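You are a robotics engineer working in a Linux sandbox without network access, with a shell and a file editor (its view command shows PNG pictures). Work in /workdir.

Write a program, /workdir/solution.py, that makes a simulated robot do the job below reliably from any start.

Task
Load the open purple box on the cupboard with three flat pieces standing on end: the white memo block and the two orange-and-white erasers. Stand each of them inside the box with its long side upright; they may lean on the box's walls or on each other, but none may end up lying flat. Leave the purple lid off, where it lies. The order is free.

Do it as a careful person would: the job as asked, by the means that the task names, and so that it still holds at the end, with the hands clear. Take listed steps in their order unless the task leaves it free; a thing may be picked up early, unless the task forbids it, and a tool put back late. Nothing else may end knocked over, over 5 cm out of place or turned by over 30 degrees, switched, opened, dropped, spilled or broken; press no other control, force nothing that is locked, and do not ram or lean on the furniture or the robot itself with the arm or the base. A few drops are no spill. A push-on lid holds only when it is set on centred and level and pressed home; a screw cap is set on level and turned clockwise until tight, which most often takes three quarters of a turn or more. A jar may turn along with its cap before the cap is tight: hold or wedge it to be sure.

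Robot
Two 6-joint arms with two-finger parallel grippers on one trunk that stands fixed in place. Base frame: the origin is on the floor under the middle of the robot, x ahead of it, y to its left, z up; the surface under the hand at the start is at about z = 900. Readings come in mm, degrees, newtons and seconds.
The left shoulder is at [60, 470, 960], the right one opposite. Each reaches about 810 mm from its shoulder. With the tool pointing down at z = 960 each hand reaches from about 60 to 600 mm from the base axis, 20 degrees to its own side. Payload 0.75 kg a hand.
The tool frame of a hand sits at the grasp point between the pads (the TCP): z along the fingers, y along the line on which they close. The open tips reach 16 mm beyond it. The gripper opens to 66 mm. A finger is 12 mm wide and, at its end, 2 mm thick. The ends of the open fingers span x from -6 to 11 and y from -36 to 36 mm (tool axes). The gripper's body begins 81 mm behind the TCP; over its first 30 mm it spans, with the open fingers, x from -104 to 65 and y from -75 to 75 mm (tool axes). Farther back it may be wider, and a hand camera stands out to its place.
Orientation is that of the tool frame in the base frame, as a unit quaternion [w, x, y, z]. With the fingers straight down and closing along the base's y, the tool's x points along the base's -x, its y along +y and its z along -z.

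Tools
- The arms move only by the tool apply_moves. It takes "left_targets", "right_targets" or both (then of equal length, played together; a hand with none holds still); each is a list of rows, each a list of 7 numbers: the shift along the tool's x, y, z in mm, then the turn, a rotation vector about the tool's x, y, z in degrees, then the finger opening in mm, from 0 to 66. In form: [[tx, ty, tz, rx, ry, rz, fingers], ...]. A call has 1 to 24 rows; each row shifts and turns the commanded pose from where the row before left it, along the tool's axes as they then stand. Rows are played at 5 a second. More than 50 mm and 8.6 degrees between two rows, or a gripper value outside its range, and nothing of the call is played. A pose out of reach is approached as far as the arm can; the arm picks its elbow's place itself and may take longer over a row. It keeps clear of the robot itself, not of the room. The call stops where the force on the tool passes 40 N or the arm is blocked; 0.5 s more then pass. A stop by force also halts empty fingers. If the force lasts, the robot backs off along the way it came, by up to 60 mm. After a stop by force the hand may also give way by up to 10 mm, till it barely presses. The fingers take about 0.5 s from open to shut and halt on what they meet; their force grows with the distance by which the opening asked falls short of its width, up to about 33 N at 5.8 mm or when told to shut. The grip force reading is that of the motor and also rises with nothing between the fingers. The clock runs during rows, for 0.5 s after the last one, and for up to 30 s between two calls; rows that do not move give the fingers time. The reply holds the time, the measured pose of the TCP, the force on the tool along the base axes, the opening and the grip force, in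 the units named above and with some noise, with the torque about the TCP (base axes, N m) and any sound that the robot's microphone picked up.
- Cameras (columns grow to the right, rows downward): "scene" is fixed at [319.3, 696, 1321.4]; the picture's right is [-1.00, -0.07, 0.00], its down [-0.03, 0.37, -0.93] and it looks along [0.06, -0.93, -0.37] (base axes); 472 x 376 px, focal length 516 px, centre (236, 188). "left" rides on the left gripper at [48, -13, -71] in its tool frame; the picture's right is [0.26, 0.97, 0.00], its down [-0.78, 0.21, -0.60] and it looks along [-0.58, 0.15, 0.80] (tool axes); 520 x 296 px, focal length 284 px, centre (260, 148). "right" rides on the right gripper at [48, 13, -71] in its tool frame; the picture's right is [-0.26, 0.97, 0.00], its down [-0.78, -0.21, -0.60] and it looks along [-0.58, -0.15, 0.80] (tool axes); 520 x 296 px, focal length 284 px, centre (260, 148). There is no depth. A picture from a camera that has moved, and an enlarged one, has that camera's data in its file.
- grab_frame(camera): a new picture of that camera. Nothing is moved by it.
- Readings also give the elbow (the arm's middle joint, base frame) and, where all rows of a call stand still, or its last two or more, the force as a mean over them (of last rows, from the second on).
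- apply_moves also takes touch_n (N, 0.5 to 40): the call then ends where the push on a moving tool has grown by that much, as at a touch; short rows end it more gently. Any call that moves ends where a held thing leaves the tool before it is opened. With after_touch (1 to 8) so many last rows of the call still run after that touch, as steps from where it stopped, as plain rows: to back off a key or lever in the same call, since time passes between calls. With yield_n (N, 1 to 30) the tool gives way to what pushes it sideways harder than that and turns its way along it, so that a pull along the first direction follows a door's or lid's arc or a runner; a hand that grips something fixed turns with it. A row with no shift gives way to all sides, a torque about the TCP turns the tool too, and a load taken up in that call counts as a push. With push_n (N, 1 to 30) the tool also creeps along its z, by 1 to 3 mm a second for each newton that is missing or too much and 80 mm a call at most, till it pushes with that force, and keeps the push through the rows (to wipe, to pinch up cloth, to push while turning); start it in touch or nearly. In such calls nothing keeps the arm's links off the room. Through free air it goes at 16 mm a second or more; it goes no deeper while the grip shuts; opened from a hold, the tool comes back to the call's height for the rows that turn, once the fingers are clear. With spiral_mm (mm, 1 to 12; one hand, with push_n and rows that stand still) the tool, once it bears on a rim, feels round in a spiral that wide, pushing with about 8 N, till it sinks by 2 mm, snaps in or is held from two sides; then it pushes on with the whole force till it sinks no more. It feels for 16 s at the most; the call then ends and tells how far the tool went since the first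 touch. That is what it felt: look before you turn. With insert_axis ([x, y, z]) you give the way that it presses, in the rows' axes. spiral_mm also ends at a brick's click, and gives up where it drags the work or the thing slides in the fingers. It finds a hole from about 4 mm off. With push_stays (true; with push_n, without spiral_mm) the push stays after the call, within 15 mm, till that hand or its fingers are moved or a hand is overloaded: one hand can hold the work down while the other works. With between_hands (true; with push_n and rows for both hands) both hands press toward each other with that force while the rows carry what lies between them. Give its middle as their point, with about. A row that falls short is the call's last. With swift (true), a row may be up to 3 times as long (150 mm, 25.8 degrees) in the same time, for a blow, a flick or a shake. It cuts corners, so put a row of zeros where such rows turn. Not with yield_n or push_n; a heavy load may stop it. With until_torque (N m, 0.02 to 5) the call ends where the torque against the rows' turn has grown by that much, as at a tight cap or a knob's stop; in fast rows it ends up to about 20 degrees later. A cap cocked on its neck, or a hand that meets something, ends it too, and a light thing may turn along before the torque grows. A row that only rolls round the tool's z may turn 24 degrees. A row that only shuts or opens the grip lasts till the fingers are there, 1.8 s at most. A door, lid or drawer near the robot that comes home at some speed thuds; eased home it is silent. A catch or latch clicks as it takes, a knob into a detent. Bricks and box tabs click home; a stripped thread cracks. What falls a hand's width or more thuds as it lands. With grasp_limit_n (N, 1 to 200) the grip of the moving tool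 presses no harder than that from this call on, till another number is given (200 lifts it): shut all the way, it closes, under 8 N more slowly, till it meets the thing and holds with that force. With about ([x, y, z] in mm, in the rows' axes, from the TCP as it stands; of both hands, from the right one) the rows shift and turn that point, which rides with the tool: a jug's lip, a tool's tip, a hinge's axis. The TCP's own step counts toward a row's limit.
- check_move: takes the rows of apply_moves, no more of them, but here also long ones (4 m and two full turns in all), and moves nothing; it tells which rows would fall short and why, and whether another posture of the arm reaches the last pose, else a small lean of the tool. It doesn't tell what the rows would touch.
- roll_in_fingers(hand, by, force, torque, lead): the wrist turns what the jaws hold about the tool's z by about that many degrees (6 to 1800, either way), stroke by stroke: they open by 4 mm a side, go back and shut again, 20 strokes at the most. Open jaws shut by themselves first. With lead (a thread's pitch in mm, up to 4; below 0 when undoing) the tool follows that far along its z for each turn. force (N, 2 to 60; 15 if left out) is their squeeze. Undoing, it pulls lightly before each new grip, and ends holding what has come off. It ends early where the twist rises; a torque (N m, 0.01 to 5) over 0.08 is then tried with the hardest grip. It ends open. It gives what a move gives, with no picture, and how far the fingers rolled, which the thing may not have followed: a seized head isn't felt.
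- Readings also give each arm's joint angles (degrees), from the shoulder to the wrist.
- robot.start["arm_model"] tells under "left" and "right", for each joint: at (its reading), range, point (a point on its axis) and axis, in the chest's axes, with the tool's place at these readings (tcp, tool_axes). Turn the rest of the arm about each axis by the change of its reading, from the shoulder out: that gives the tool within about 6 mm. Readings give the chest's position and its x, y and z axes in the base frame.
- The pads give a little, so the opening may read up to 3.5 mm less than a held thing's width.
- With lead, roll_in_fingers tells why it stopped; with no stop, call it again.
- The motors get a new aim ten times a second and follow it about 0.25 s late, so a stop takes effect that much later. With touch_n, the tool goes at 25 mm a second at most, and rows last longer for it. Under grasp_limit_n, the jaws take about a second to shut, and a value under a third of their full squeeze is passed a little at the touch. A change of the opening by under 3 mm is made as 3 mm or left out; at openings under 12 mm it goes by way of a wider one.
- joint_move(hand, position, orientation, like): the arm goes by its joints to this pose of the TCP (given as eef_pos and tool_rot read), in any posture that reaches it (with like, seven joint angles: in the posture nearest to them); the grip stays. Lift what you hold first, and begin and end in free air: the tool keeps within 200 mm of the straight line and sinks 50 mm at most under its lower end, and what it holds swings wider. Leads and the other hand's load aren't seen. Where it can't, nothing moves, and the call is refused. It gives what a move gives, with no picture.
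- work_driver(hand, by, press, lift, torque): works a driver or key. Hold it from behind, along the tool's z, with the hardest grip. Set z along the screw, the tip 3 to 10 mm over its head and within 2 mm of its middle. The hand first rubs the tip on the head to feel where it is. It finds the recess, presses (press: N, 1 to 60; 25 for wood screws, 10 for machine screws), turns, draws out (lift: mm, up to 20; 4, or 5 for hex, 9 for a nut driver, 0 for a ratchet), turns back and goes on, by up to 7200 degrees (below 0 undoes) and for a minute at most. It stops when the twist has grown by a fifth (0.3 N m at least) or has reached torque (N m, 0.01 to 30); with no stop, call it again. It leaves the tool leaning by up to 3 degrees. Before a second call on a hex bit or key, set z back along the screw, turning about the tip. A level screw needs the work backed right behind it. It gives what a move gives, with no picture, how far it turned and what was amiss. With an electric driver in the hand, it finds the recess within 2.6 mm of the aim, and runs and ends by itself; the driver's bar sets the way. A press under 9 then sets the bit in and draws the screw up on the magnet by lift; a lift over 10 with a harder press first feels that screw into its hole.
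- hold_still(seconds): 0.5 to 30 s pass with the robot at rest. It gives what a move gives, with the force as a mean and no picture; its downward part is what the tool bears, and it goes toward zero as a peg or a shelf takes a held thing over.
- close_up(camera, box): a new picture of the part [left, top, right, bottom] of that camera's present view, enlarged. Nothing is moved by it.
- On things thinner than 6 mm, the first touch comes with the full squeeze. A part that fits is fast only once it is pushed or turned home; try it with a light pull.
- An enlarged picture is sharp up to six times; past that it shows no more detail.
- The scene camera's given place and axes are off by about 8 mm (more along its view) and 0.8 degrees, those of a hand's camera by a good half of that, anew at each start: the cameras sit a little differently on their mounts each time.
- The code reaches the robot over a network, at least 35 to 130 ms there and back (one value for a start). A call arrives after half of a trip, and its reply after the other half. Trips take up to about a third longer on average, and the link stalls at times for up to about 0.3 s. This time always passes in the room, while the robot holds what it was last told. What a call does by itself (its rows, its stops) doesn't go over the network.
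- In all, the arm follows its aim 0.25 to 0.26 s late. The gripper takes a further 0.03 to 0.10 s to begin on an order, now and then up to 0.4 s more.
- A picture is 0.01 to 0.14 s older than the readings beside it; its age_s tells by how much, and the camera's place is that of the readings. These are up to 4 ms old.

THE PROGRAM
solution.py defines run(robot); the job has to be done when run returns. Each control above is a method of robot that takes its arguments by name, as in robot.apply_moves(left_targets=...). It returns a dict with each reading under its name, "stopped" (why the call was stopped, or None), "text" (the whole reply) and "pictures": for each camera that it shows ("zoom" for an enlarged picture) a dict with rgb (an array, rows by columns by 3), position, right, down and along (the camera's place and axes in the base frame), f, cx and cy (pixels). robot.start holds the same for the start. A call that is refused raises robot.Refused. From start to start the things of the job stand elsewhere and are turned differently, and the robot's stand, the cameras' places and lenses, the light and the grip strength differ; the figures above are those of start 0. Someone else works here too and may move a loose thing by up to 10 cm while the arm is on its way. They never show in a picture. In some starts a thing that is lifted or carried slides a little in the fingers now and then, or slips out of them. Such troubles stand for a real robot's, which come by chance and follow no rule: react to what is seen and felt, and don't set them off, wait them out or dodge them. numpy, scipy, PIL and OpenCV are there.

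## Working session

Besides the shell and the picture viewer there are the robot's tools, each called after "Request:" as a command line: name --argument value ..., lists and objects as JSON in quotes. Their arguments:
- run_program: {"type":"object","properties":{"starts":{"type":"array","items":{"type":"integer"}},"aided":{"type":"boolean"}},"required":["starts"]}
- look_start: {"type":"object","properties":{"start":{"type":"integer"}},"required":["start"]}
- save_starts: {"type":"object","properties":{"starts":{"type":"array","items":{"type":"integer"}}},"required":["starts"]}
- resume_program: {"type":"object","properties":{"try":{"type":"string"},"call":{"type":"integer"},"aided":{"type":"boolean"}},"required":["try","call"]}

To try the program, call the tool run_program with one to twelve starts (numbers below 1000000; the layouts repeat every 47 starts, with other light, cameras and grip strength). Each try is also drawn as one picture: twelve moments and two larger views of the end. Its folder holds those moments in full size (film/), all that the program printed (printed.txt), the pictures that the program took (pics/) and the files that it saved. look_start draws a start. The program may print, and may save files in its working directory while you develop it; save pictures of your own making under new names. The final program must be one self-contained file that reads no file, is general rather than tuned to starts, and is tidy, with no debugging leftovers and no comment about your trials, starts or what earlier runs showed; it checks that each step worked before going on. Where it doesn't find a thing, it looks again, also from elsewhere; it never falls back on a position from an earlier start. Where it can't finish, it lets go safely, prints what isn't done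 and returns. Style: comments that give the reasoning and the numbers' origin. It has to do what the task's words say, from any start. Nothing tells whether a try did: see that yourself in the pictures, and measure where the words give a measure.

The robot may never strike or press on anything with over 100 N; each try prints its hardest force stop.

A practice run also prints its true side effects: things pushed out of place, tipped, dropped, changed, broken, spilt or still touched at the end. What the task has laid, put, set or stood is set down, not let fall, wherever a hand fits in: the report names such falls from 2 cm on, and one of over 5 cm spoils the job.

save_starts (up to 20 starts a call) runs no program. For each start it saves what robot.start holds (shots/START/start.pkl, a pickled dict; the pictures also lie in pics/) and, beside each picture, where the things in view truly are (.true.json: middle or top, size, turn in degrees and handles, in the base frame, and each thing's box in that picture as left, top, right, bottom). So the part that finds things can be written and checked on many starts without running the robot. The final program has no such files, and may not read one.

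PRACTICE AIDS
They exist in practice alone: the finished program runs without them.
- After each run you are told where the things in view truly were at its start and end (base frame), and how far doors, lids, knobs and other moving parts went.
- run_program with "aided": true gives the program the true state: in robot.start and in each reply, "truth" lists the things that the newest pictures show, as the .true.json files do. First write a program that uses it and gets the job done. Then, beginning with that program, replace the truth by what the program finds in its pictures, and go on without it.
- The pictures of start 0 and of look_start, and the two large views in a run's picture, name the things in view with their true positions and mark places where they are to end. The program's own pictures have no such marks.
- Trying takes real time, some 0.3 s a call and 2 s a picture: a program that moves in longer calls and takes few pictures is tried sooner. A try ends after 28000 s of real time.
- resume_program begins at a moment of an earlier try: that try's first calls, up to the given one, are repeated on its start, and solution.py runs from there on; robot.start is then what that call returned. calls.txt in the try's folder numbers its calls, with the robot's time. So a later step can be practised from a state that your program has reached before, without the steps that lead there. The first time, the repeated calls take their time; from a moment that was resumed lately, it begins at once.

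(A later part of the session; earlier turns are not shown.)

```bash
cd /workdir; cat src/a_head.py src/b_shapes.py src/e_world.py src/g_scout.py
```

```text
"""Stand the memo block and the two erasers on end in the open purple box.

A piece that lies flat is pinched across its width near one end, with the hand leaning towards
the other end.  Rolled over by half a turn and leant a little further, the same grasp holds the
piece upright, and the fingers stay above the box's rim while it is set down.

The joint readings are off by some degrees, so each arm is first calibrated by looking at the box
from several postures, and every grasp and placing is aimed from a fresh, close picture.

Lengths are in mm and angles in degrees.  A pose is a 4 x 4 matrix, in the base frame unless its
name or description says otherwise.
"""
import copy
import functools
import itertools
from collections import namedtuple

import cv2
import numpy as np
from scipy.spatial.transform import Rotation

TABLE = 900.0           # height of the cupboard's top, from the robot's description
AREA = np.array([(250, -400), (800, 450)])      # corners of what the arms can reach at that height
DEG = np.pi / 180


class Trouble(Exception):
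    """A step did not work; the message says what was seen or felt."""


class Overload(Trouble):
    """A move was stopped by the force reading."""


# ----------------------------------------------------------------------------------- geometry

def rot_y(angle):
    c, s = np.cos(angle * DEG), np.sin(angle * DEG)
    return np.array([[c, 0, s], [0, 1, 0], [-s, 0, c]])


def rot_z(angle):
    c, s = np.cos(angle * DEG), np.sin(angle * DEG)
    return np.array([[c, -s, 0], [s, c, 0], [0, 0, 1]])


def turn(vector):
    return Rotation.from_rotvec(vector, degrees=True).as_matrix()


def turn_vector(rotation):
    return Rotation.from_matrix(rotation).as_rotvec(degrees=True)


def pose(rotation=np.eye(3), place=(0, 0, 0)):
    matrix = np.eye(4)
    matrix[:3, :3], matrix[:3, 3] = rotation, place
    return matrix


def inverse(frame):
    return pose(frame[:3, :3].T, -frame[:3, :3].T @ frame[:3, 3])


def carry(frame, points):
    """Points given in the frame, in the axes that the frame itself is given in."""
    return points @ frame[:3, :3].T + frame[:3, 3]


def shifted(frame, shift):
    return pose(frame[:3, :3], frame[:3, 3] + shift)


def nudged(frame, change):
    """The frame shifted by change[:3] and turned about its own origin by change[3:]."""
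    return pose(turn(change[3:]) @ frame[:3, :3], frame[:3, 3] + change[:3])


def difference(frame, start):
    """The change that nudges start onto frame."""
    return np.r_[frame[:3, 3] - start[:3, 3], turn_vector(frame[:3, :3] @ start[:3, :3].T)]


def both_blocks(rotation):
    """Turns a change (shift and turn) into other axes."""
    return np.kron(np.eye(2), rotation)


def bearing(vector):
    return np.arctan2(vector[1], vector[0]) / DEG


def wrapped(angle, period=360):
    return (angle + period / 2) % period - period / 2


def ramp(value, zero, one):
    return np.clip((value - zero) / (one - zero), 0, 1)


def tool_pose(place, heading, tilt, roll=0):
    """Fingers down, then leant by tilt to point along heading; the camera is underneath at
    roll 0 and on top at roll 180."""
    return pose(rot_z(heading) @ rot_y(180 - tilt) @ rot_z(roll), place)


# ------------------------------------------------------------------------------------- shapes
# Sizes were measured by fitting these models to enlarged pictures.  The frame of a thing sits in
# its middle, with x along its length and z across its thickness (the box's: upwards).

def rounded_rectangle(width, depth, radius, steps=4):
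    arc = np.linspace(0, np.pi / 2, steps)
    corners = [(1, 1), (-1, 1), (-1, -1), (1, -1)]
    return np.vstack([np.c_[x * (width / 2 - radius) + radius * np.cos(arc + i * np.pi / 2),
                            y * (depth / 2 - radius) + radius * np.sin(arc + i * np.pi / 2)]
                      for i, (x, y) in enumerate(corners)])


def layers(*rings):
    """Corner points of a solid from (outline, height) pairs."""
    return np.vstack([np.c_[ring, np.full(len(ring), height)] for ring, height in rings])


def cuboid(size):
    return np.array(list(itertools.product((-.5, .5), repeat=3))) * size


def rounded_cuboid(size, radius):
    length, width, thickness = size
    rings = []
    for end, angle in itertools.product((-1, 1), (0, 45 * DEG, 90 * DEG)):
        inset = radius * (1 - np.cos(angle))
        rings.append((rounded_rectangle(length - 2 * inset, width - 2 * inset, radius - inset + .01, 3),
                      end * (thickness / 2 - radius + radius * np.sin(angle))))
    return layers(*rings)


# size: the bounding box; hull: corner points; colour: of the hull's outline;
# symmetry: the turn about z after which it looks the same; sleeve: a band round it, or None.
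Kind = namedtuple("Kind", "name size hull colour symmetry sleeve")
Sleeve = namedtuple("Sleeve", "section start end")

BOX_WALL, BOX_FLOOR, BOX_CORNER = 3.0, 4.0, 7.7
BOX = Kind("box", np.array([100, 102, 58.5]),
           layers((rounded_rectangle(100, 102, BOX_CORNER), 29.25), (rounded_rectangle(100, 102, BOX_CORNER), -24.35),
                  (rounded_rectangle(97.1, 99.1, 6.2), -27.8), (rounded_rectangle(90.2, 92.2, 2.8), -29.25)),
           "purple", 180, None)
MEMO = Kind("memo block", np.array([82, 58, 14.2]), cuboid([82, 58, 14.2]), "white", 180, None)
ERASER = Kind("eraser", np.array([61.6, 22, 11.6]), rounded_cuboid([61.6, 21.6, 11.2], 1.5), "white", 360,
              Sleeve(np.array([(11, 5.8), (-11, 5.8), (-11, -5.8), (11, -5.8)]), -29.3, 8.3))
# A dropped piece may come to rest on its narrow side.
MEMO_ON_EDGE = MEMO._replace(size=MEMO.size[[0, 2, 1]], hull=MEMO.hull[:, [0, 2, 1]])
ERASER_ON_EDGE = ERASER._replace(size=ERASER.size[[0, 2, 1]], hull=ERASER.hull[:, [0, 2, 1]],
                                 sleeve=ERASER.sleeve._replace(section=ERASER.sleeve.section[::-1, ::-1]))


def lying(kind, x, y, yaw):
    return pose(rot_z(yaw), (x, y, TABLE + kind.size[2] / 2))


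def upright(kind, end, heading, lean):
    """A piece on its foot at the origin, the face it lay on towards heading and leaning that way."""
    rotation = rot_z(heading) @ rot_y(lean) @ rot_y(90) @ np.diag([1, -1, -1]) @ rot_z(0 if end > 0 else 180)
    return pose(rotation, (0, 0, -(kind.hull @ rotation[2]).min()))


def is_upright(place):
    return abs(place[2, 0]) > np.cos(25 * DEG)


def resting(kind, end, x, y, yaw):
    """On the cupboard: flat if end is 0, or else on that end, its upper face turned to the robot."""
    return shifted(upright(kind, end, wrapped(yaw, 180), 0), (x, y, TABLE)) if end else lying(kind, x, y, yaw)


def finger(side, opening):
    """Corner points of a finger in the tool frame, as the hand camera shows it: a wedge."""
    sections = [(16, (-1.05, 8.9), (0, 1.8)), (-30, (-17.2, 18.1), (4.3, 21.9)),
                (-50, (-24.2, 22.1), (6.2, 30.6))]
    return np.array([(x, side * (opening / 2 + y), z) for z, xs, ys in sections for x in xs for y in ys])


# -------------------------------------------------------------------------------- calibration

class Thing:
    """The box or a piece, with its pose as last seen."""

    def __init__(self, kind, place):
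        self.kind, self.pose = kind, place
        self.spot = None          # its entry in the Survey, while it has not been moved
        self.standing = False     # stands in the box

    def moved(self, shift):
        """The thing as it would be after this shift."""
        other = copy.copy(self)
        other.pose = shifted(self.pose, shift)
        return other


# whiten: turns a miss of seen into standard deviations; spot: index of the (x, y, yaw) seen.
Sighting = namedtuple("Sighting", "arm joints kind seen whiten spot")


class Survey:
    """Least squares over all sightings for the arms' errors and the places of the things.
    That things lie level on the cupboard is what pins the arms' errors down."""

    # How large the errors are: joint offsets, the shoulder's shift, the tool's shift and turn.
    ERRORS = np.array([1.5, 1, 1, 3, 2.5, 3, 3, 3, 3, 1, 1, 1, .3, .3, .3])
    # What the model leaves unexplained in a sighting: mm along, and degrees about, the camera's axes.
    FLOOR = np.array([.5, .5, .8, .4, .4, .3])

    def __init__(self, arms):
        self.arms, self.sightings, self.spots, self.cost = arms, [], [], 0

    def adjust(self, passes):
        """Gauss-Newton with Cauchy weights, so that one bad fit can't spoil the rest."""
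        count = len(self.ERRORS)
        prior = np.r_[np.tile(self.ERRORS, 2), np.full(3 * len(self.spots), 1e3)] ** -2
        for _ in range(passes):
            errors = np.concatenate([arm.errors for arm in self.arms] + [np.zeros(3 * len(self.spots))])
            normal, pull, self.cost = np.diag(prior), -prior * errors, prior @ errors ** 2
            for arm, joints, kind, seen, whiten, spot in self.sightings:
                tool, place = arm.tool(joints), lying(kind, *self.spots[spot])
                camera = tool @ arm.mount
                miss = whiten @ difference(seen, inverse(camera) @ place)
                moves = np.c_[arm.chain(joints + arm.errors[:6])[1], np.eye(6)[:, :3], both_blocks(tool[:3, :3])]
                moves[:3] += np.cross(moves[3:].T, place[:3, 3] - tool[:3, 3]).T * DEG
                slope = whiten @ both_blocks(camera[:3, :3].T) @ np.c_[-moves, np.eye(6)[:, [0, 1, 5]]]
                index = np.r_[count * self.arms.index(arm) + np.arange(count), 2 * count + 3 * spot + np.arange(3)]
                trust = 1 / (1 + miss @ miss / 30)
                normal[np.ix_(index, index)] += trust * slope.T @ slope
                pull[index] += trust * slope.T @ miss
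                self.cost += 30 * np.log1p(miss @ miss / 30)
            change = np.linalg.solve(normal, pull)
            for arm, part in zip(self.arms, change[:2 * count].reshape(2, -1)):
                arm.errors = arm.errors + part
            self.spots = list(self.spots + change[2 * count:].reshape(-1, 3))

    def add(self, arm, picture, thing, fit):
        """Takes in a sighting and sets the thing's pose from it."""
        place, weight, turned = picture.camera @ fit.seen, fit.weight, np.eye(4)
        if thing.spot is not None:
            # The fit may have turned a symmetric thing round; the box is square to within its walls.
            off = self.spots[thing.spot][2] - bearing(place[:, 0])
            turned = pose(rot_z(off - wrapped(off, 90 if thing.kind is BOX else thing.kind.symmetry)))
        seen = fit.seen @ turned
        spread = np.linalg.inv(weight + 1e-4 * np.eye(6)) + np.diag(self.FLOOR ** 2)
        whiten = np.linalg.cholesky(np.linalg.inv(spread)).T
        before = [arm.errors for arm in self.arms], self.spots, self.cost
        for spot in (thing.spot, None):
            if spot is None:
                thing.spot = len(self.spots)
                self.spots = self.spots + [np.r_[place[:2, 3], bearing((place @ turned)[:, 0])]]
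            self.sightings.append(Sighting(arm, picture.joints, thing.kind, seen, whiten, thing.spot))
            self.adjust(3 if arm.calibrated else 8)
            if spot is None or self.cost < before[2] + 25:
                break
            # It does not square with the earlier ones, so the thing has been moved: a new spot.
            self.sightings.pop()
            for each, errors in zip(self.arms, before[0]):
                each.errors = errors
            self.spots = before[1]
        # Near this posture the picture is the better guide; the survey fills in what it leaves open.
        picture.camera = arm.tool(picture.joints) @ arm.mount
        expected = inverse(picture.camera) @ lying(thing.kind, *self.spots[thing.spot])
        leeway = np.diag((1.5 * self.FLOOR) ** -2)
        seen = nudged(expected, np.linalg.solve(weight + leeway, weight @ difference(seen, expected)))
        thing.pose = picture.camera @ seen @ (inverse(turned) if thing.kind is BOX else np.eye(4))


# ------------------------------------------------------------------ getting about and looking

# Hand poses over the cupboard as (x, y towards the arm's own side, tilt): the usual ones, and more.
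OVERLOOKS = [(450, 210, 55), (450, 60, 55), (420, 60, 30), (420, 210, 30), (420, 290, 40)]
MORE_OVERLOOKS = [(480, 0, 62), (480, 140, 62), (450, 280, 55), (380, 280, 25), (380, 140, 20), (380, 0, 20)]
# What to look for, as (kind, the end that it stands on or 0): pieces lying, and as a fall may leave them.
LYING = [(MEMO, 0), (ERASER, 0), (ERASER_ON_EDGE, 0)]
UPENDED = [(MEMO, 1), (MEMO_ON_EDGE, 0), (ERASER, 1), (ERASER, -1)]
HIGH = TABLE + 265      # the fingertips pass over the books, which are 235 mm tall


def level_spread(picture, across, height, tilt, yaw):
    """Covariance, in the camera's axes, of a pose known to so many mm and degrees in the room's."""
    axes = both_blocks(picture.camera[:3, :3].T)
    return axes @ np.diag([across, across, height, tilt, tilt, yaw]) ** 2 @ axes.T


def berth(arm):
    """The room to leave round things in free air: a swinging arm sags by a centimetre or so, and
    until it is calibrated its hand may be 2 cm from where it reads."""
    return 25 if arm.calibrated else 45


# A piece in the fingers: its pose in the tool frame, and the Pick by which it was taken.
Load = namedtuple("Load", "arm piece hold pick")


class Scout:
    """Moves the hands through free air, and keeps track of where things are."""

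    def __init__(self, robot):
        self.robot, self.arms = robot, [Arm(robot, "left"), Arm(robot, "right")]
        self.survey = Survey(self.arms)
        self.box, self.pieces, self.load, self.chart = None, [], None, None
        self.slid = np.zeros(3)       # how far the robot itself has moved the box

    def things(self, but=None):
        """The box and the pieces that are at rest."""
        held = self.load and self.load.piece
        return [thing for thing in [self.box] + self.pieces if thing not in (None, but, held)]

    def standing(self):
        return [piece for piece in self.pieces if piece.standing]

    def load_of(self, arm):
        return self.load if self.load and self.load.arm is arm else None

    # getting about

    def travel(self, arm, target):
        """Swings to target, by way of higher poses where the direct swing would come too low."""
        if target is None or arm.solve(target) is None:
            raise Trouble(f"a pose is out of the {arm.name} arm's reach")
        load = self.load_of(arm)
        held = load and (load.piece.kind, load.hold)
        lowest = carry(load.hold, load.piece.kind.hull) if load else np.array([[0, 0, 20]])
        # A load stays above the rim of the box, which may not be where it was last seen.
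        floor = TABLE + (BOX.size[2] + 15 if load else 30)

        def clear(start, end):
            tools = [arm.tool(joints) for joints in np.linspace(start, end, 16)]
            return (min(carry(tool, lowest)[:, 2].min() for tool in tools) > floor
                    and clearance(tools, arm.opening, self.things(), held) > berth(arm))

        def raised(tool, height):
            high = arm.within_reach(shifted(tool, (0, 0, TABLE + height - tool[2, 3])), 28)
            return tool if high is None or tool[2, 3] > TABLE + height - 5 else high

        here = arm.tool()
        for height in (0, 160, 220, 280):
            first, last = raised(here, height), raised(target, height)
            if clear(arm.joints if first is here else arm.solve(first), arm.solve(last)):
                break
        if first is not here:
            arm.move(first, 30)
        (arm.swing if load else arm.jump)(arm.solve(last))
        if last is not target:
            arm.move(target, 30)

    def park(self, arm):
        """Before its own shoulder, high up and out of the other arm's way."""
        self.travel(arm, tool_pose((270, 380 * arm.side, HIGH), -20 * arm.side, 0))

    def bring(self, arm, target):
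        """Takes one arm to work, after the other has made room."""
        for other in self.arms:
            if other is not arm and other.tool()[1, 3] * other.side < 340:
                self.park(other)
        self.travel(arm, target)

    def working(self):
        """The calibrated arms, beginning with the one that is out over the cupboard."""
        return sorted((arm for arm in self.arms if arm.calibrated), key=lambda arm: arm.tool()[1, 3] * arm.side)

    def overlook(self, arm, x, y, tilt):
        """High over the cupboard, with the camera on top of the hand and looking down."""
        self.bring(arm, arm.within_reach(tool_pose((x, y * arm.side, HIGH), 0, tilt, 180)))

    def aimed(self, arm, target, aside, tilt, roll):
        """The nearest pose that shows target between the fingertips, the hand pointing aside from
        the line from the shoulder; None if it is out of reach."""
        frame = tool_pose((0, 0, 0), bearing(target - arm.shoulder) + aside, tilt, roll)
        camera = frame @ arm.mount
        beyond = max(thing.pose[1, 3] for thing in self.things()) + 200       # where the books may be
        for distance in range(210, 520, 15):
            tool = shifted(frame, target - carry(camera, np.array([0, -.1, 1]) * distance))
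            body = carry(tool, BODY)
            if (tool[2, 3] > TABLE + 125 and arm.solve(tool, 28) is not None
                    and clearance([tool], WIDE, self.things()) > berth(arm)
                    and (body[body[:, 1] > beyond, 2] > HIGH).all()):
                return tool
        return None

    # looking

    def view(self, arm, subject=None, whole=None, around=None):
        """A picture in which what is known to be in front of the subject is marked as hiding it."""
        picture, load = arm.picture(whole, around), self.load_of(arm)
        arm.hide_fingers(picture)
        if load and load.piece is subject:
            return picture
        if load:
            picture.hide(carry(inverse(arm.mount) @ load.hold, load.piece.kind.hull), 5)
        eye = inverse(picture.camera)
        for thing in self.things(subject) if arm.calibrated and subject else []:
            corners = carry(eye @ thing.pose, thing.kind.hull)
            nearer = np.linalg.norm((eye @ thing.pose)[:3, 3]) < np.linalg.norm((eye @ subject.pose)[:3, 3])
            if corners[:, 2].min() < 10 or not (nearer or lies_in(self.box, subject.pose)):
                continue
            if thing is self.box:
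                picture.hide(corners, window=corners[thing.kind.hull[:, 2] > 0])
            elif thing.standing:
                picture.hide(corners, 5)
        return picture

    def enlarged(self, arm, subject, whole, seen):
        return self.view(arm, subject, whole, whole.project(carry(seen, subject.kind.hull)))

    def measure(self, arm, whole, thing, guess, shown):
        """Fits a thing that rests on the cupboard near guess, in the whole view and then in an
        enlarged one, and takes it in.  At least the share shown of its outline must be in view."""
        height, tilt = (3, 1.5) if arm.calibrated else (15, 4)
        kind, spread = thing.kind, level_spread(whole, 20, height, tilt, 10)
        rough = fit_thing(whole, kind, inverse(whole.camera) @ guess, spread, 8)
        if not convincing(rough, .4, shown):
            return False
        close = self.enlarged(arm, thing, whole, rough.seen)
        # The box is 2 mm from square, which only an enlarged picture of most of it can tell.
        fit = best_fit(fit_thing(close, kind, rough.seen @ pose(rot_z(quarter)), spread, 3)
                       for quarter in ((0, 90) if kind is BOX and rough.shown > .6 else (0,)))
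        if not convincing(fit, .65 if arm.calibrated else .8, shown):
            return False
        place, before = close.camera @ fit.seen, thing.pose
        rise, slant = place[2, 3] - TABLE - kind.size[2] / 2, np.arccos(min(1, place[2, 2])) / DEG
        # Seen from above, the lid has the box's outline, but it lies 50 mm lower.
        level = (abs(rise) < 7 and slant < 6) if arm.calibrated else (abs(rise) < 25 and slant < 10)
        if level and (kind is BOX or not lies_in(self.box, place)):
            self.survey.add(arm, close, thing, fit)
        elif kind is not BOX and fit.match > .8 and -4 < carry(place, kind.hull)[:, 2].min() - TABLE < 18:
            thing.pose, thing.spot = place, None          # it stands on end, or rests on something flat
            thing.standing = lies_in(self.box, place) and is_upright(place)
        else:
            return False
        if thing is self.box:
            skew = bearing(thing.pose[:, 0]) - bearing(before[:, 0])
            change = thing.pose @ pose(rot_z(wrapped(skew, 90) - skew)) @ inverse(before)
            for piece in self.standing():
                piece.pose = change @ piece.pose
        return True

    def look(self, arm, thing, shown=.45):
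        """Looks for a thing where it was, and else as far round there as someone may have moved it."""
        whole, place = self.view(arm, thing), thing.pose[:2, 3]
        if arm.calibrated and self.measure(arm, whole, thing, thing.pose, shown):
            return True
        guesses = search(whole, thing.kind, place - 130, place + 130)
        if not arm.calibrated and thing is not self.box:
            # Such an arm sees all things out of place, and could take one eraser for the other.
            guesses = [guess for guess in guesses if np.linalg.norm(guess[:2, 3] - place) < 35]
        return any(self.measure(arm, whole, thing, guess, max(shown, .35))
                   for guess in guesses if not self.known(thing.kind, guess, but=thing))

    def find_box(self, arm):
        """Looks from high up for the box, which someone may have moved."""
        for view in OVERLOOKS + MORE_OVERLOOKS:
            self.overlook(arm, *view)
            if self.look(arm, self.box, shown=.3):
                return
        raise Trouble("the box is no longer to be seen")

    def known(self, kind, place, but=None):
        """Whether another thing of this name is known to be there."""
        return any(thing.kind.name == kind.name and np.linalg.norm((thing.pose - place)[:2, 3]) < 20
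                   for thing in self.things(but))

    def missing(self, kind):
        count = sum(thing.kind.name == kind.name for thing in [self.box] + self.pieces if thing)
        return count < (2 if kind.name == ERASER.name else 1)

    def discover(self, arm, wanted):
        """Takes in those of the wanted things that the camera shows and that are still missing."""
        picture = self.view(arm)
        for kind, end in wanted:
            for guess in search(picture, kind, *AREA, end) if self.missing(kind) else []:
                # Beyond the cupboard's edge, a patch of grey floor can pass for something tall and white.
                if self.known(kind, guess) or (wanted is UPENDED and not self.chart.is_on_top(guess)):
                    continue
                thing = Thing(kind, guess)
                if self.missing(kind) and self.measure(arm, picture, thing, guess, .7):
                    if kind is BOX:
                        self.box = thing
                    else:
                        self.pieces.append(thing)

    def sweep(self, arms, wanted, rounds=(OVERLOOKS, MORE_OVERLOOKS)):
        """Looks over the cupboard, from more and more places, until nothing wanted is missing."""
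        def complete():
            return not any(self.missing(kind) for kind, _ in wanted)

        for views, arm in itertools.product(rounds, arms):
            for view in views:
                if not complete():
                    self.overlook(arm, *view)
                    self.discover(arm, wanted)
        return complete()

    def make_chart(self):
        pictures = []
        for arm, view in itertools.product(self.working(), OVERLOOKS):
            self.overlook(arm, *view)
            picture = self.view(arm)
            for thing in self.things():
                picture.hide(carry(inverse(picture.camera) @ thing.pose, thing.kind.hull), 3)
            pictures.append(picture)
        self.chart = Chart(pictures)

    # calibrating

    def find_mount(self, arm):
        """The fingertips must show against something bright, so it goes on until two pictures agree."""
        mounts = []
        for view in ((400, 90, 35), (400, 10, 30), (450, 150, 25), (360, 50, 35), (480, 60, 30)):
            self.overlook(arm, *view)
            mount = fit_mount(arm.picture(), arm.reported_mount, arm.width)
            if mount is not None:
                arm.mount = mount
                if any(np.abs(difference(mount, other)).max() < .7 for other in mounts):
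                    return
                mounts.append(mount)

    def calibrate(self, arm):
        """Looks from postures (aside, tilt, roll) like those of the work to come: at the box, which
        is large and like nothing else, or at a piece if the arm gets much nearer to that."""
        good = 0
        for posture in [(20, 50, 180), (-25, 55, 180), (-45, 35, 180), (45, 35, 180), (0, 5, 0), (45, 10, 0),
                        (-45, 10, 0), (15, 65, 180), (-20, 20, 0), (25, 25, 0), (-12, 40, 180), (0, 60, 180)]:
            favour = 120 if good else 400       # by how many mm the box may be farther off than a piece
            views = [(self.aimed(arm, thing.pose[:3, 3], *posture), thing) for thing in self.things()]
            views = [(np.linalg.norm((tool - thing.pose)[:3, 3]) - favour * (thing is self.box), tool, thing)
                     for tool, thing in views if tool is not None]
            if views and good < 7:
                _, tool, thing = min(views, key=lambda view: view[0])
                self.bring(arm, tool)
                good += self.look(arm, thing)
        arm.calibrated = good >= 3
        for piece in self.pieces:       # the survey has shifted with what it has learnt
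            if piece.spot is not None:
                piece.pose = lying(piece.kind, *self.survey.spots[piece.spot])

    def get_bearings(self):
        """Finds the box, calibrates the arms (first the one that is nearer to it) and charts the top."""
        for arm in self.arms:
            # Straight up first: the hand may start among tall things.
            here = arm.tool()
            arm.move(arm.within_reach(shifted(here, (min(0, 290 - here[0, 3]), 0, max(0, HIGH - here[2, 3])))), 30)
        for arm in self.arms:
            self.park(arm)
        raw = [arm for arm in self.arms if not arm.calibrated]
        for arm in raw:
            self.find_mount(arm)
        if not self.sweep(self.arms[::-1], [(BOX, 0)]):
            raise Trouble("the box is nowhere to be seen")
        for arm in sorted(raw, key=lambda arm: np.linalg.norm(self.box.pose[:3, 3] - arm.shoulder)):
            self.calibrate(arm)
            self.sweep([arm] * arm.calibrated, LYING, [OVERLOOKS])
        if not self.working():
            raise Trouble("the cameras do not make out the box")
        self.make_chart()
```

```bash
cd /workdir; cat src/d_arm.py; cat dev/wrapper.py; cat lg.sh
```

```text
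# ---------------------------------------------------------------------------------------- arm

# Links and joint ranges from robot.start["arm_model"].  The joints are waist, shoulder, elbow,
# forearm roll, wrist pitch and wrist roll, with the signs made alike for both arms.
UPPER_ARM, FOREARM, HAND = np.array([59.55, 0, 300]), 300.0, 200.0
LOWEST = np.array([-175, -104, 2, -175, 5, -175])      # the wrist is kept bent one way, so it never flips
HIGHEST = np.array([175, 70, 178, 175, 126, 175])
STRAIGHT = np.arctan2(UPPER_ARM[0], UPPER_ARM[2]) / DEG       # the elbow's angle at full stretch
STRETCHED = 55                                                # under this, friction can read as over 30 N
WIDE = 66.0                                                   # the fingers' full opening


def friction_lag(reach):
    """Measured less commanded angle of each joint after it has risen, and after it has fallen, as
    measured on these arms; the shoulder's grows with the wrist's level distance from it."""
    return (np.array([-.16, .002 * reach - .7, -.05, -.25, -.2, -.4]),
            np.array([.16, .0045 * reach + .25, .85, .25, .4, .15]))


def between(start, end, step, angle):
    """Poses along the straight way from start (left out) to end."""
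    change = difference(end, start)
    count = int(max(np.linalg.norm(change[:3]) / step, np.linalg.norm(change[3:]) / angle)) + 1
    return [nudged(start, change * (i + 1) / count) for i in range(count)]


class Arm:
    """One arm with its camera.  Poses going in and out are true ones, as far as calibrated."""

    def __init__(self, robot, name):
        self.robot, self.name = robot, name
        self.side = 1 if name == "left" else -1
        self.signs = np.array([-self.side, 1, 1, -self.side, 1, -self.side])
        self.shoulder = np.add(robot.start["chest position"], robot.start["arm_model"][name]["point"][1])
        # What calibration finds: joint offsets, the shoulder's shift, the tool's shift and turn.
        self.errors = np.zeros(15)
        self.lag_errors = np.zeros((2, 6))
        self.read(robot.start)
        self.assume(self.joints)
        self.opening = WIDE
        self.reported_mount = inverse(self.chain(self.joints)[0]) @ camera_frame(robot.start["pictures"][name])
        self.mount = self.reported_mount
        self.calibrated = False
        self.failed = []          # poses at which the handling went wrong

    # kinematics

    def chain(self, joints):
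        """The tool's pose, and how it changes with each joint (6 x 6), for an ideal arm."""
        waist = rot_z(joints[0])
        upper = waist @ rot_y(joints[1])
        fore = upper @ rot_y(joints[2])
        rolled = fore @ rot_z(joints[3])
        hand = rolled @ rot_y(joints[4]) @ rot_z(joints[5])
        elbow = self.shoulder + upper @ UPPER_ARM
        wrist = elbow + fore[:, 2] * FOREARM
        tip = wrist + hand[:, 2] * HAND
        axes = np.array([waist[:, 2], waist[:, 1], waist[:, 1], fore[:, 2], rolled[:, 1], hand[:, 2]])
        pivots = np.array([self.shoulder, self.shoulder, elbow, wrist, wrist, wrist])
        return pose(hand, tip), np.c_[np.cross(axes, tip - pivots) * DEG, axes].T

    def tool(self, joints=None):
        """The true pose of the tool at these readings, or now."""
        ideal = self.chain((self.joints if joints is None else joints) + self.errors[:6])[0]
        return shifted(ideal, self.errors[6:9]) @ nudged(np.eye(4), self.errors[9:])

    def solve(self, target, bend=8):
        """The readings at which the tool is at target, with the elbow bent by at least so much and
        the other joints off their stops; None if there are none."""
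        ideal = shifted(target @ inverse(nudged(np.eye(4), self.errors[9:])), -self.errors[6:9])
        wrist = ideal[:3, 3] - HAND * ideal[:3, 2] - self.shoulder
        upper = np.linalg.norm(UPPER_ARM)
        cosine = (wrist @ wrist - upper ** 2 - FOREARM ** 2) / (2 * upper * FOREARM)
        if not -1 < cosine < np.cos(bend * DEG):
            return None
        elbow = np.arccos(cosine)
        shoulder = (np.arctan2(np.hypot(*wrist[:2]), wrist[2])
                    - np.arctan2(FOREARM * np.sin(elbow), upper + FOREARM * cosine))
        hand = (rot_z(bearing(wrist)) @ rot_y((shoulder + elbow) / DEG)).T @ ideal[:3, :3]
        joints = np.array([bearing(wrist), shoulder / DEG - STRAIGHT, elbow / DEG + STRAIGHT, bearing(hand[:, 2]),
                           np.arccos(np.clip(hand[2, 2], -1, 1)) / DEG, bearing(hand[2] * [-1, 1, 1])])
        joints = wrapped(joints - self.errors[:6])
        return joints if (joints > LOWEST + 2).all() and (joints < HIGHEST - 2).all() else None

    def inward(self, tool):
        """The level direction from the wrist to the shoulder."""
        return -rot_z(bearing(tool[:3, 3] - HAND * tool[:3, 2] - self.shoulder))[:, 0]

    def within_reach(self, target, bend=20):
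        """Target, drawn towards the shoulder as far as it takes to reach it; or None."""
        poses = (shifted(target, self.inward(target) * distance) for distance in range(0, 200, 3))
        return next((near for near in poses if self.solve(near, bend) is not None), None)

    def doubt(self, tool):
        """A cost for going where something has gone wrong before."""
        return 3 * sum(np.linalg.norm(difference(tool, other)) < 20 for other in self.failed)

    def refined(self, joints, reported):
        """Joint readings come to .1 degree, a millimetre at the tool; its pose tells more."""
        ideal, slope = self.chain(joints)
        weights = np.array([10, 10, 10, 8, 8, 8])
        slope, miss = slope * weights[:, None], difference(reported, ideal) * weights
        return joints + np.linalg.solve(slope.T @ slope + 100 * np.eye(6), slope.T @ miss)

    # moving

    def read(self, reply):
        w, x, y, z = reply[self.name + "_tool_rot"]
        reported = pose(Rotation.from_quat([x, y, z, w]).as_matrix(), reply[self.name + "_eef_pos"])
        self.joints = self.refined(np.delete(reply[self.name + "_joint angles"], 2) * self.signs, reported)
        self.width = reply[self.name + "_opening"]

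    def assume(self, command):
        """Notes the joint angles that the robot is taken to be commanding; rows count from there."""
        self.command, self.aim = command, self.chain(command)[0]

    def take(self, reply):
        """Reads the reply to a move.  After a stop the robot commands a pose that it has measured."""
        self.read(reply)
        if reply["stopped"]:
            self.assume(self.joints)
            raise (Overload if "force" in reply["stopped"] else Trouble)(f"the {self.name} arm {reply['stopped']}")

    def expected_lag(self, joints):
        reach = (rot_y(joints[1]) @ (UPPER_ARM + rot_y(joints[2])[:, 2] * FOREARM))[0]
        return np.array(friction_lag(reach)) + self.lag_errors

    def send(self, commands, **options):
        """Plays commanded joint angles as rows, split to stay under the limits of a row."""
        poses, rows = [self.chain(self.command)[0]], []
        for command in commands:
            poses += between(poses[-1], self.chain(command)[0], 45, 8)
        for target in poses[1:]:
            # Rows count to a tenth only, so what is rounded off is carried over to the next.
            step = inverse(self.aim) @ target
            row = np.r_[step[:3, 3], turn_vector(step[:3, :3])].round(1)
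            self.aim = self.aim @ pose(turn(row[3:]), row[:3])
            rows.append([*row.tolist(), self.opening])
        self.command = commands[-1]
        for first in range(0, len(rows), 24):
            self.take(self.robot.apply_moves(**{self.name + "_targets": rows[first:first + 24]}, **options))

    def lead(self, path, free=False):
        """Takes the joints through path, each command leading by the joint's friction lag, and returns
        the last of these.  If the hand ends free of any touch, what it is left short of improves them."""
        lag, last, commands = self.joints - self.command, self.joints, []
        runs = np.zeros(6)        # how far each joint has gone since it last turned back
        for joints in path:
            change = np.where(np.abs(joints - last) > .02, joints - last, 0)
            ahead = np.select([change > 0, change < 0], self.expected_lag(joints), lag)
            if not commands:
                commands.append(last - lag - .8 * (ahead - lag))     # take up the slack first
            commands.append(joints - ahead)
            runs = np.where(change * runs < 0, change, runs + change)
            lag, last = ahead, joints
        self.send(commands)
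        if free:
            # A Kalman step.  The robot's own aim scatters from move to move by .35 mm and .12
            # degrees, which is a degree at a stretched elbow; a lag is known to .35 degrees.
            driven = np.flatnonzero(np.abs(runs) > .25)
            scatter = (np.linalg.inv(self.chain(self.joints)[1]) * np.repeat([.35, .12], 3))[driven]
            gain = np.linalg.inv(np.eye(len(driven)) + scatter @ scatter.T / .35 ** 2)
            self.lag_errors[(runs[driven] < 0).astype(int), driven] += gain @ (self.joints - last)[driven]
            self.lag_errors = np.clip(self.lag_errors, -1, 1)
        return lag

    def lift(self, joints):
        """To a degree above both these joints and the present ones, at shoulder and elbow."""
        change = np.minimum(self.joints - joints, 0)[1:3] - 1
        return self.lead([joints + np.r_[0, change, 0, -change.sum(), 0]])

    def inch(self, path):
        """Goes on along path after a stop.  While the arm is stretched, shoulder and elbow first
        both rise and then both sink at each step, so that their friction reads as some 10 N only."""
        path = path[np.argmin(np.abs(path - self.joints).sum(1)):]
        # The arm has sagged since the robot took its new command; a lift shows where that lies.
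        lag = self.lift(self.joints)
        self.assume(self.joints - lag)
        for joints in path:
            if min(joints[2], self.joints[2]) < STRETCHED:
                self.lift(joints)
            self.lead([joints])
            if np.linalg.norm((self.tool() - self.tool(joints))[:3, 3]) > 25:
                raise Trouble(f"the {self.name} hand has met something")

    def follow(self, path, free=True):
        """Like lead.  But when a stretched elbow turns against the shoulder, their friction alone
        can read as the 40 N that stop a move, so such a stop is not taken for a collision at once."""
        for stops in itertools.count():
            try:
                return self.inch(path) if stops else self.lead(path, free)
            except Overload:
                if self.joints[2] > STRETCHED or stops == 3:
                    raise

    def move(self, target, step=15, free=True):
        """In a straight line, by step mm a row."""
        if target is None or self.solve(target, 3) is None:
            raise Trouble(f"a pose is out of the {self.name} arm's reach")
        path = [self.solve(way, 3) for way in between(self.tool(), target, step, step / 3)]
        path = [joints for joints in path if joints is not None]
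        if np.abs(np.diff([self.joints] + path, axis=0)).max() > 45:
            raise Trouble(f"the {self.name} arm would have to flip a joint on a straight way")
        self.follow(path, free)

    def settle(self, target, level, height):
        """Corrects until the readings put the tool within so many mm of target, level and in
        height; returns whether that came to less than three times as much."""
        for tries in itertools.count():
            left = np.linalg.norm((self.tool() - target)[:3, 3] / (level, level, height))
            if left < 1 + tries / 4 or tries == 5:
                return left < 3
            # The joints slide true only when all of them move, so each try takes a short run-up.
            self.move(shifted(target, 3 * self.inward(target) + (0, 0, 5)), 4)
            self.move(target, 4)

    def swing(self, joints):
        """By the joints, for long ways in free air."""
        count = int(np.abs(joints - self.joints).max() / 5) + 2
        self.follow(np.linspace(self.joints, joints, count)[1:])

    def jump(self, joints):
        """The robot's own joint move, which also brings its command and ours back into step."""
        rising, falling = self.expected_lag(joints)
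        command = joints - np.where(joints > self.joints, rising, falling)
        target = self.chain(command)[0]
        try:
            reply = self.robot.joint_move(
                hand=self.name, position=target[:3, 3].tolist(),
                orientation=np.roll(Rotation.from_matrix(target[:3, :3]).as_quat(), 1).tolist(),
                like=np.insert(command * self.signs, 2, 0).tolist())
            self.assume(command)
            self.take(reply)
            self.send([command])       # a still row lets the arm come to rest
        except (self.robot.Refused, Overload) as refusal:
            if isinstance(refusal, Overload) and self.joints[2] > STRETCHED:
                raise
            self.swing(joints)

    def rest(self):
        """Reads the arm afresh, once all has come to rest."""
        self.read(self.robot.hold_still(seconds=1))

    def grip(self, opening, **options):
        self.opening = float(opening)
        self.send([self.command] * 3, **options)

    # seeing

    def picture(self, whole=None, around=None):
        """A new picture; given the whole view and pixels in it, an enlarged one of these."""
        if whole is None:
            shot = self.robot.grab_frame(camera=self.name)["pictures"][self.name]
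        else:
            size = np.array(whole.hidden.shape[::-1])
            low, high = np.clip(around.min(0) - 6, 0, size), np.clip(around.max(0) + 6, 0, size)
            half = size / 2 * np.clip(((high - low) / size).max(), 1 / 6, 1)     # sharp up to six times
            middle = np.clip((low + high) / 2, half, size - half)
            box = np.r_[middle - half, middle + half].round(1).tolist()
            shot = self.robot.close_up(camera=self.name, box=box)["pictures"]["zoom"]
        picture = Picture(shot, None if whole is None else whole.cast)
        picture.joints = self.refined(self.joints, camera_frame(shot) @ inverse(self.reported_mount))
        picture.camera = self.tool(picture.joints) @ self.mount
        return picture

    def hide_fingers(self, picture):
        for side in (-1, 1):
            picture.hide(carry(inverse(self.mount), finger(side, self.width)))


import sys; sys.path.insert(0,'/workdir/dev')
from wrap import run
#!/bin/sh
# high-level lines of the logs
for r in "$@"; do for d in /workdir/runs/$r; do echo "== $(basename $d)"; grep -E '^\[[0-9]+ [0-9]+\] [^ ]|^Traceback|Error' $d/log.txt | grep -vE '\] (mount|calibrated) |lacks#[0-9]+ False' | cut -c1-${W:-190}; done; done
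```

```bash
cd /workdir; ls runs | tail -30; W=170 ./lg.sh '053_start469' | head -120
```

```text
047_start328
047_start375
047_start46
050_start375
050_start422
050_start46
051_start29
051_start332
051_start333
051_start335
051_start347
051_start349
051_start353
051_start354
051_start361
051_start44
052_start329
052_start339
052_start345
052_start351
052_start352
052_start361
052_start365
052_start408
052_start469
053_start46
053_start469
053_start516
053_start563
053_start610
== 053_start469
[161 165] SLIDE [ 588.1 -202.8  928.4] yaw 55.0 tilt 0.2 -> [-94.   34.2] head 55 tilt 20 cost -5.0
[186 216] slid [ 495.5 -167.8  928.7] yaw 55.4 tilt 0.5 [-93.5  32.9   0. ]
[218 247] PICK memo block right 1 37.5 cost 1.1
[237 276] hoist [[701.0, -234.0, 960.0], [641.0, -194.0, 960.0], [641.0, -194.0, 1040.0]] 0.0s
[242 281] hold#82 True 0.98/0.81 [ 1.2 -0.3  1.5  0.   3.4  0.5] at [ 670.4 -173.4 1022.7] yaw 34.6 tilt 3.7 w 57.0 m[663,-173,1023] t4; e[549,-57,906] t0; e[400,-71,906]
[242 281] LAY [583.5  -2.2 919.6]
[242 281] hoist [[558.0, -25.0, 1040.0]] 0.1s
[249 291] STOP time_s: 290.6
[249 291] TROUBLE in send the right arm stopped in row 4 (right hand): the force on the tool passed its limit at 40 N (the readings are from after the stop); the commande
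[254 296] inched right [ 1.   0.7  4.9  0.7 -0.3 -0.1]
[255 298] lowered [ 1.9  1.3  0.3  0.8 -0.7 -0. ]
[255 298] let go [612.8  22.2 910.5] yaw 40.2 tilt 2.2 q [35. 53.]
[295 336] SLIDE [ 495.5 -167.8  928.7] yaw 55.4 tilt 0.5 -> [-76.6 -64.3] head 55 tilt 20 cost -4.3
[322 394] slid [ 418.5 -233.4  929.1] yaw 55.2 tilt 0.0 [-169.8  -31.1    0. ]
[354 425] PICK eraser right 1 37.5 cost 1.2
[360 440] LOOK FAILED #111 eraser
[360 440] TROUBLE in pick the eraser is no longer where it was
[360 440] RECOVER m[605,23,907] t0; e[491,-8,906] t0; e[400,-71,906] t0;
[369 452] SLIDE [ 418.5 -233.4  929.1] yaw 55.2 tilt 0.0 -> [169.8  31.1] head 55 tilt 20 cost 0.0
[391 505] slid [ 584.8 -202.9  929. ] yaw 54.8 tilt 0.2 [-1.3  0.   0. ]
[391 505] PICK eraser right 1 32.5 cost 0.2
[406 547] hoist [[386.0, -96.0, 958.0], [486.0, -156.0, 958.0], [486.0, -156.0, 1038.0]] 0.0s
[408 551] STOP time_s: 551.0
[408 551] TROUBLE in send the right arm stopped in row 9 (right hand): the held thing left the tool; the commanded pose is now the measured one
[408 551] RECOVER m[605,23,907] t0; e[491,-8,906] t0; e[478,-129,906] t0;
[415 560] PICK eraser right 1 32.5 cost 0.2
[430 600] hoist [[497.0, -39.0, 957.0], [497.0, -79.0, 957.0], [497.0, -79.0, 1037.0]] 0.6s
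[448 619] LOOK FAILED #146 box
[456 630] lowered [ 1.7 -0.6  0.1 -0.7 -1.   0.3]
[456 630] let go [ 626.6 -210.1  934.8] yaw 144.4 tilt 87.7 q [51. 75.]
[465 639] PUT done m[605,23,907] t0; e[619,-209,935] t90; e[478,-129,906] t0;
[465 639] PICK eraser right 1 37.5 cost 0.1
[480 667] hoist [[465.0, -157.0, 958.0], [485.0, -157.0, 958.0], [485.0, -157.0, 1038.0]] 0.0s
[506 698] lowered [ 2.3 -0.9 -0.5  0.3 -0.7 -0.3]
[506 698] let go [ 593.7 -165.2  935.1] yaw -117.5 tilt 87.2 q [85. 34.]
[515 708] PUT done m[605,23,907] t0; e[619,-209,935] t90; e[588,-165,935] t90;
[515 708] PICK memo block right 1 40.0 cost 0.3
[532 726] hoist [[581.0, -4.0, 959.0], [581.0, -64.0, 959.0], [581.0, -64.0, 1039.0]] 0.0s
[543 742] hold#187 True 1.00/0.80 [ 1.1  0.1  2.3  0.1  3.8 -0.3] at [ 549.4 -157.5 1032.4] yaw -43.6 tilt 91.6 w 57.0 m[543,-158,1032] t92; e[619,-209,935] t90; e[588,-1
[558 757] lowered [ 1.9 -0.8  2.5 -0.5 -1.1  0.3]
[558 757] let go [ 604.8 -216.4  948. ] yaw 130.0 tilt 89.2 q [54. 77.]
[567 766] PUT done m[598,-216,945] t90; e[621,-209,935] t90; e[589,-165,935] t90;
[575 772] standing#203 False eras None [ 628.4 -211.2  935.1] lean 1
[576 772] fallen#204 False None [ 628.4 -211.2  935.1] yaw 176.2 tilt 88.9
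[584 775] standing#210 False eras None [ 628.6 -210.9  934.6] lean 2
[585 775] fallen#211 False None [ 628.6 -210.9  934.6] yaw 168.4 tilt 88.4
[593 783] standing#215 False eras None [ 628.4 -211.1  934.4] lean 2
[594 783] fallen#216 False None [ 628.4 -211.1  934.4] yaw -165.2 tilt 88.5
[600 789] standing#220 False eras None [ 628.4 -210.7  934.4] lean 2
[601 789] fallen#221 False None [ 628.4 -210.7  934.4] yaw 179.6 tilt 88.3
[607 795] standing#225 False eras None [ 628.2 -211.   934.6] lean 2
[608 795] fallen#226 False None [ 628.2 -211.   934.6] yaw -162.9 tilt 88.5
[615 804] standing#229 False eras 0.86/0.81 [ 627.9 -210.7  935.4] lean 1
[616 804] fallen#230 False 0.86/0.81 [ 627.9 -210.7  935.4] yaw -176.8 tilt 89.1
[621 810] standing#233 False eras 0.87/0.82 [ 628.1 -211.   934.7] lean 1
[622 810] fallen#234 False 0.87/0.82 [ 628.1 -211.   934.7] yaw -175.6 tilt 89.1
[654 851] inspected, unseen ['eraser']
```

```bash
cd /workdir; ls runs/053_start469 runs/053_start469/film; cat runs/053_start469/*.txt | grep -v '^\[' | tail -30 | cut -c1-250; cat dev/wrap.py | head -150
```

```text
runs/053_start469:
calls.txt
chart129.png
chart161.png
chart218.png
chart295.png
chart354.png
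film
film.png
log.pkl
log.txt
pics
printed.txt
solution.py

runs/053_start469/film:
00_0s.png
01_38s.png
02_61s.png
03_98s.png
04_140s.png
05_181s.png
06_260s.png
07_322s.png
08_458s.png
09_691s.png
10_766s.png
11_858s.png
right_eef_pos: [581.2, -2.8, 922.4]
right_tool_rot: [0.297, -0.33, 0.89, 0.101]
right_ft_force: [17.9, 16.7, 4.5]
right_moment: [-0.38, 0.13, -0.1]
right_opening: 57.0
right_finger_force: 30.2
right_joint angles: [42.4, 55.7, 0.0, 33.8, -2.5, 54.1, 2.5]
right_elbow: [268.0, -279.9, 1080.0]
right joi
left_eef_pos: [267.4, 386.7, 1169.9]
left_tool_rot: [0.005, 0.169, 0.985, 0.03]
left_ft_force: [0.5, 0.0, -0.1]
left_moment: [0.0, -0.02, 0.02]
left_opening: 66.0
left_finger_force: 0.0
left_joint angles: [25.0, -21.7, 0.0, 90.5, -3.7, 111.5, 4.1]
left_elbow: [10.0, 493.0, 1260.9]
right_eef_pos: [479.1, -157.2, 953.6]
right_tool_rot: [0.243, -0.413, 0.871, 0.108]
right_ft_force: [4.3, 3.4, 3.7]
right_moment: [-0.21, 0.42, 0.08]
right_opening: 0.0
right_finger_force: 23.6
right_joint angles: [33.7, 16.5, 0.0, 94.1, 12.5, 40.1, -24.5]
right_elbow: [179.1, -391.3, 1231.0]
right join
Trouble: the eraser is no longer where it was.
Trouble: the right arm stopped in row 9 (right hand): the held thing left the tool; the commanded pose is now the measured one.
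All three pieces were stood in the box. The last look did not show one eraser.
done t 857.9 calls 658
"dev wrapper: runs main with logging"
import sys,pickle,time,traceback,numpy as np
sys.path.insert(0,'/workdir/dev')
import main as m, dbg, cv2
LOG=open('log.txt','w'); state={'t':0,'truth':None,'n':0,'calls':0}; PICS=[]; FITS=[]; SENDS=[]
def log(*a): print('[%d %.0f]'%(state['calls'],state['t']),*a,file=LOG,flush=True)
r1=lambda v:np.round(v,1)
def P(M): return '%s yaw %.1f tilt %.1f'%(r1(M[:3,3]),m.bearing(M[:,0]),np.degrees(np.arccos(np.clip(M[2,2],-1,1))))
class Proxy:
    def __init__(s,r): s.r=r; s.start=r.start; s.Refused=r.Refused
    def __getattr__(s,n):
        f=getattr(s.r,n)
        def g(**k):
            x=f(**k); state['calls']+=1; state['t']=x.get('time_s',state['t']); state['reply']=x
            if x.get('truth'): state['truth']=x['truth']
            if x.get('stopped'): log('STOP',x['text'][:600])
            if n in('apply_moves','joint_move'):
                ex=[l for l in x['text'].split('\n') if l and 'joints allow' not in l and not l.startswith(('left_','right_','time_s','chest'))]
                if ex and ex!=state.get('ex'): log('  text',' | '.join(ex)[:300]); state['ex']=ex
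            for p in (x.get('pictures') or {}).values(): state['shot']=p
            return x
        return g
def hook(obj,name,after=None,before=None):
    f=getattr(obj,name)
    def g(*a,**k):
        if before: before(*a,**k)
        t=time.process_time()
        try: r=f(*a,**k)
        except m.Trouble as e:
            if not getattr(e,'told',0): log('TROUBLE in',name,e); e.told=1
            raise
        state['dt']=time.process_time()-t
        if after: after(r,*a,**k)
        return r
    setattr(obj,name,g)
def tr():
    T=state['truth']; T=T.get('things',T) if isinstance(T,dict) else T
    return ' '.join('%s%s t%s;'%(t['name'][:1],str([int(v) for v in t['centre']]).replace(' ',''),t.get('tilt')) for t in T or [] if t['name'] in('eraser','memo block') and 'centre' in t)
def onpic(p,arm,*a,**k):
    p.id=len(PICS); p.call=state['calls']
    for q in PICS[-6:-4]:
        if 'pic' in q: q['hidden']=q.pop('pic').hidden>.5
    PICS.append(dict(shot=state['shot'],arm=arm.name,cast=p.cast,joints=p.joints,camera=p.camera,mount=arm.mount,width=arm.width,truth=state['truth'],call=state['calls'],pic=p))
def onfit(f,p,kind,guess,spread,slack):
    FITS.append(dict(id=p.id,kind=kind.name,guess=guess,spread=spread,slack=slack,fit=f and tuple(f)))
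def install():
    hook(m.Arm,'picture',onpic); hook(m,'fit_thing',onfit)
    hook(m.Arm,'settle',lambda r,a,t,*x,**k: log('  settle' if r else 'SETTLE FAILED',a.name,r1(m.difference(a.tool(),t))))
    hook(m.Arm,'move',lambda r,a,t,*x,**k: log('  move',a.name,r1(t[:3,3]),'err',r1(m.difference(a.tool(),t)),'q',np.round(a.joints),'F',state['reply'][a.name+'_ft_force']))
    hook(m.Arm,'swing',lambda r,a,q: log('  swing',a.name,r1(a.tool()[:3,3]),'q',np.round(a.joints),'dq',r1(a.joints-q)))
    hook(m.Arm,'jump',lambda r,a,q: log('  jump',a.name,r1(a.tool()[:3,3]),'q',np.round(a.joints),'dq',r1(a.joints-q)))
    hook(m.Arm,'grip',lambda r,a,o,**k: log('  grip',a.name,o,a.width,state['reply'][a.name+'_finger_force']))
    def b(s,a,p,t,f): state['c0']=s.cost; state['p0']=t.pose
    hook(m.Survey,'add',lambda r,s,a,p,t,f: log(' seen#%d'%p.id,a.name,t.kind.name,'%.2f/%.2f'%(f.match,f.shown),'spot',t.spot,'dc %.1f'%(s.cost-state['c0']),P(t.pose),'d',r1(m.difference(t.pose,state['p0'])[:3])),b)
    hook(m.Job,'look',lambda r,j,a,t,**k: r or log('LOOK FAILED #%d'%(len(PICS)-1),t.kind.name))
    hook(m.Job,'calibrate',lambda r,j,a: log('calibrated' if a.calibrated else 'NOT CALIBRATED',a.name,r1(a.errors)))
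    hook(m.Job,'find_mount',lambda r,j,a: log('mount',a.name,r1(m.difference(a.mount,a.reported_mount))))
    hook(m.Job,'pick',None,lambda j,p,pl,*x: log('PICK',p.kind.name,pl.arm.name,pl.end,pl.tilt,'cost %.1f'%pl.cost))
    def sb(a,c,**k): state['s0']=(a.joints.copy(),a.command.copy())
    hook(m.Arm,'send',lambda r,a,c,**k: SENDS.append((state['calls'],a.name,*state['s0'],np.array(c),a.joints.copy(),a.lag_errors.copy())),sb)
    import extra; extra.install(m,hook,log,state,PICS,FITS,tr,P)
def run(robot,fn=None):
    install()
    try: (fn or m.run)(Proxy(robot))
    except Exception: log(traceback.format_exc()); traceback.print_exc(limit=-2,file=sys.stdout)
    for p in PICS:
        if 'pic' in p: p['hidden']=p.pop('pic').hidden>.5
    pickle.dump(dict(pics=PICS,fits=FITS,sends=SENDS,start=dict(robot.start)),open('log.pkl','wb'))
    print('done t',state['t'],'calls',state['calls'])
```

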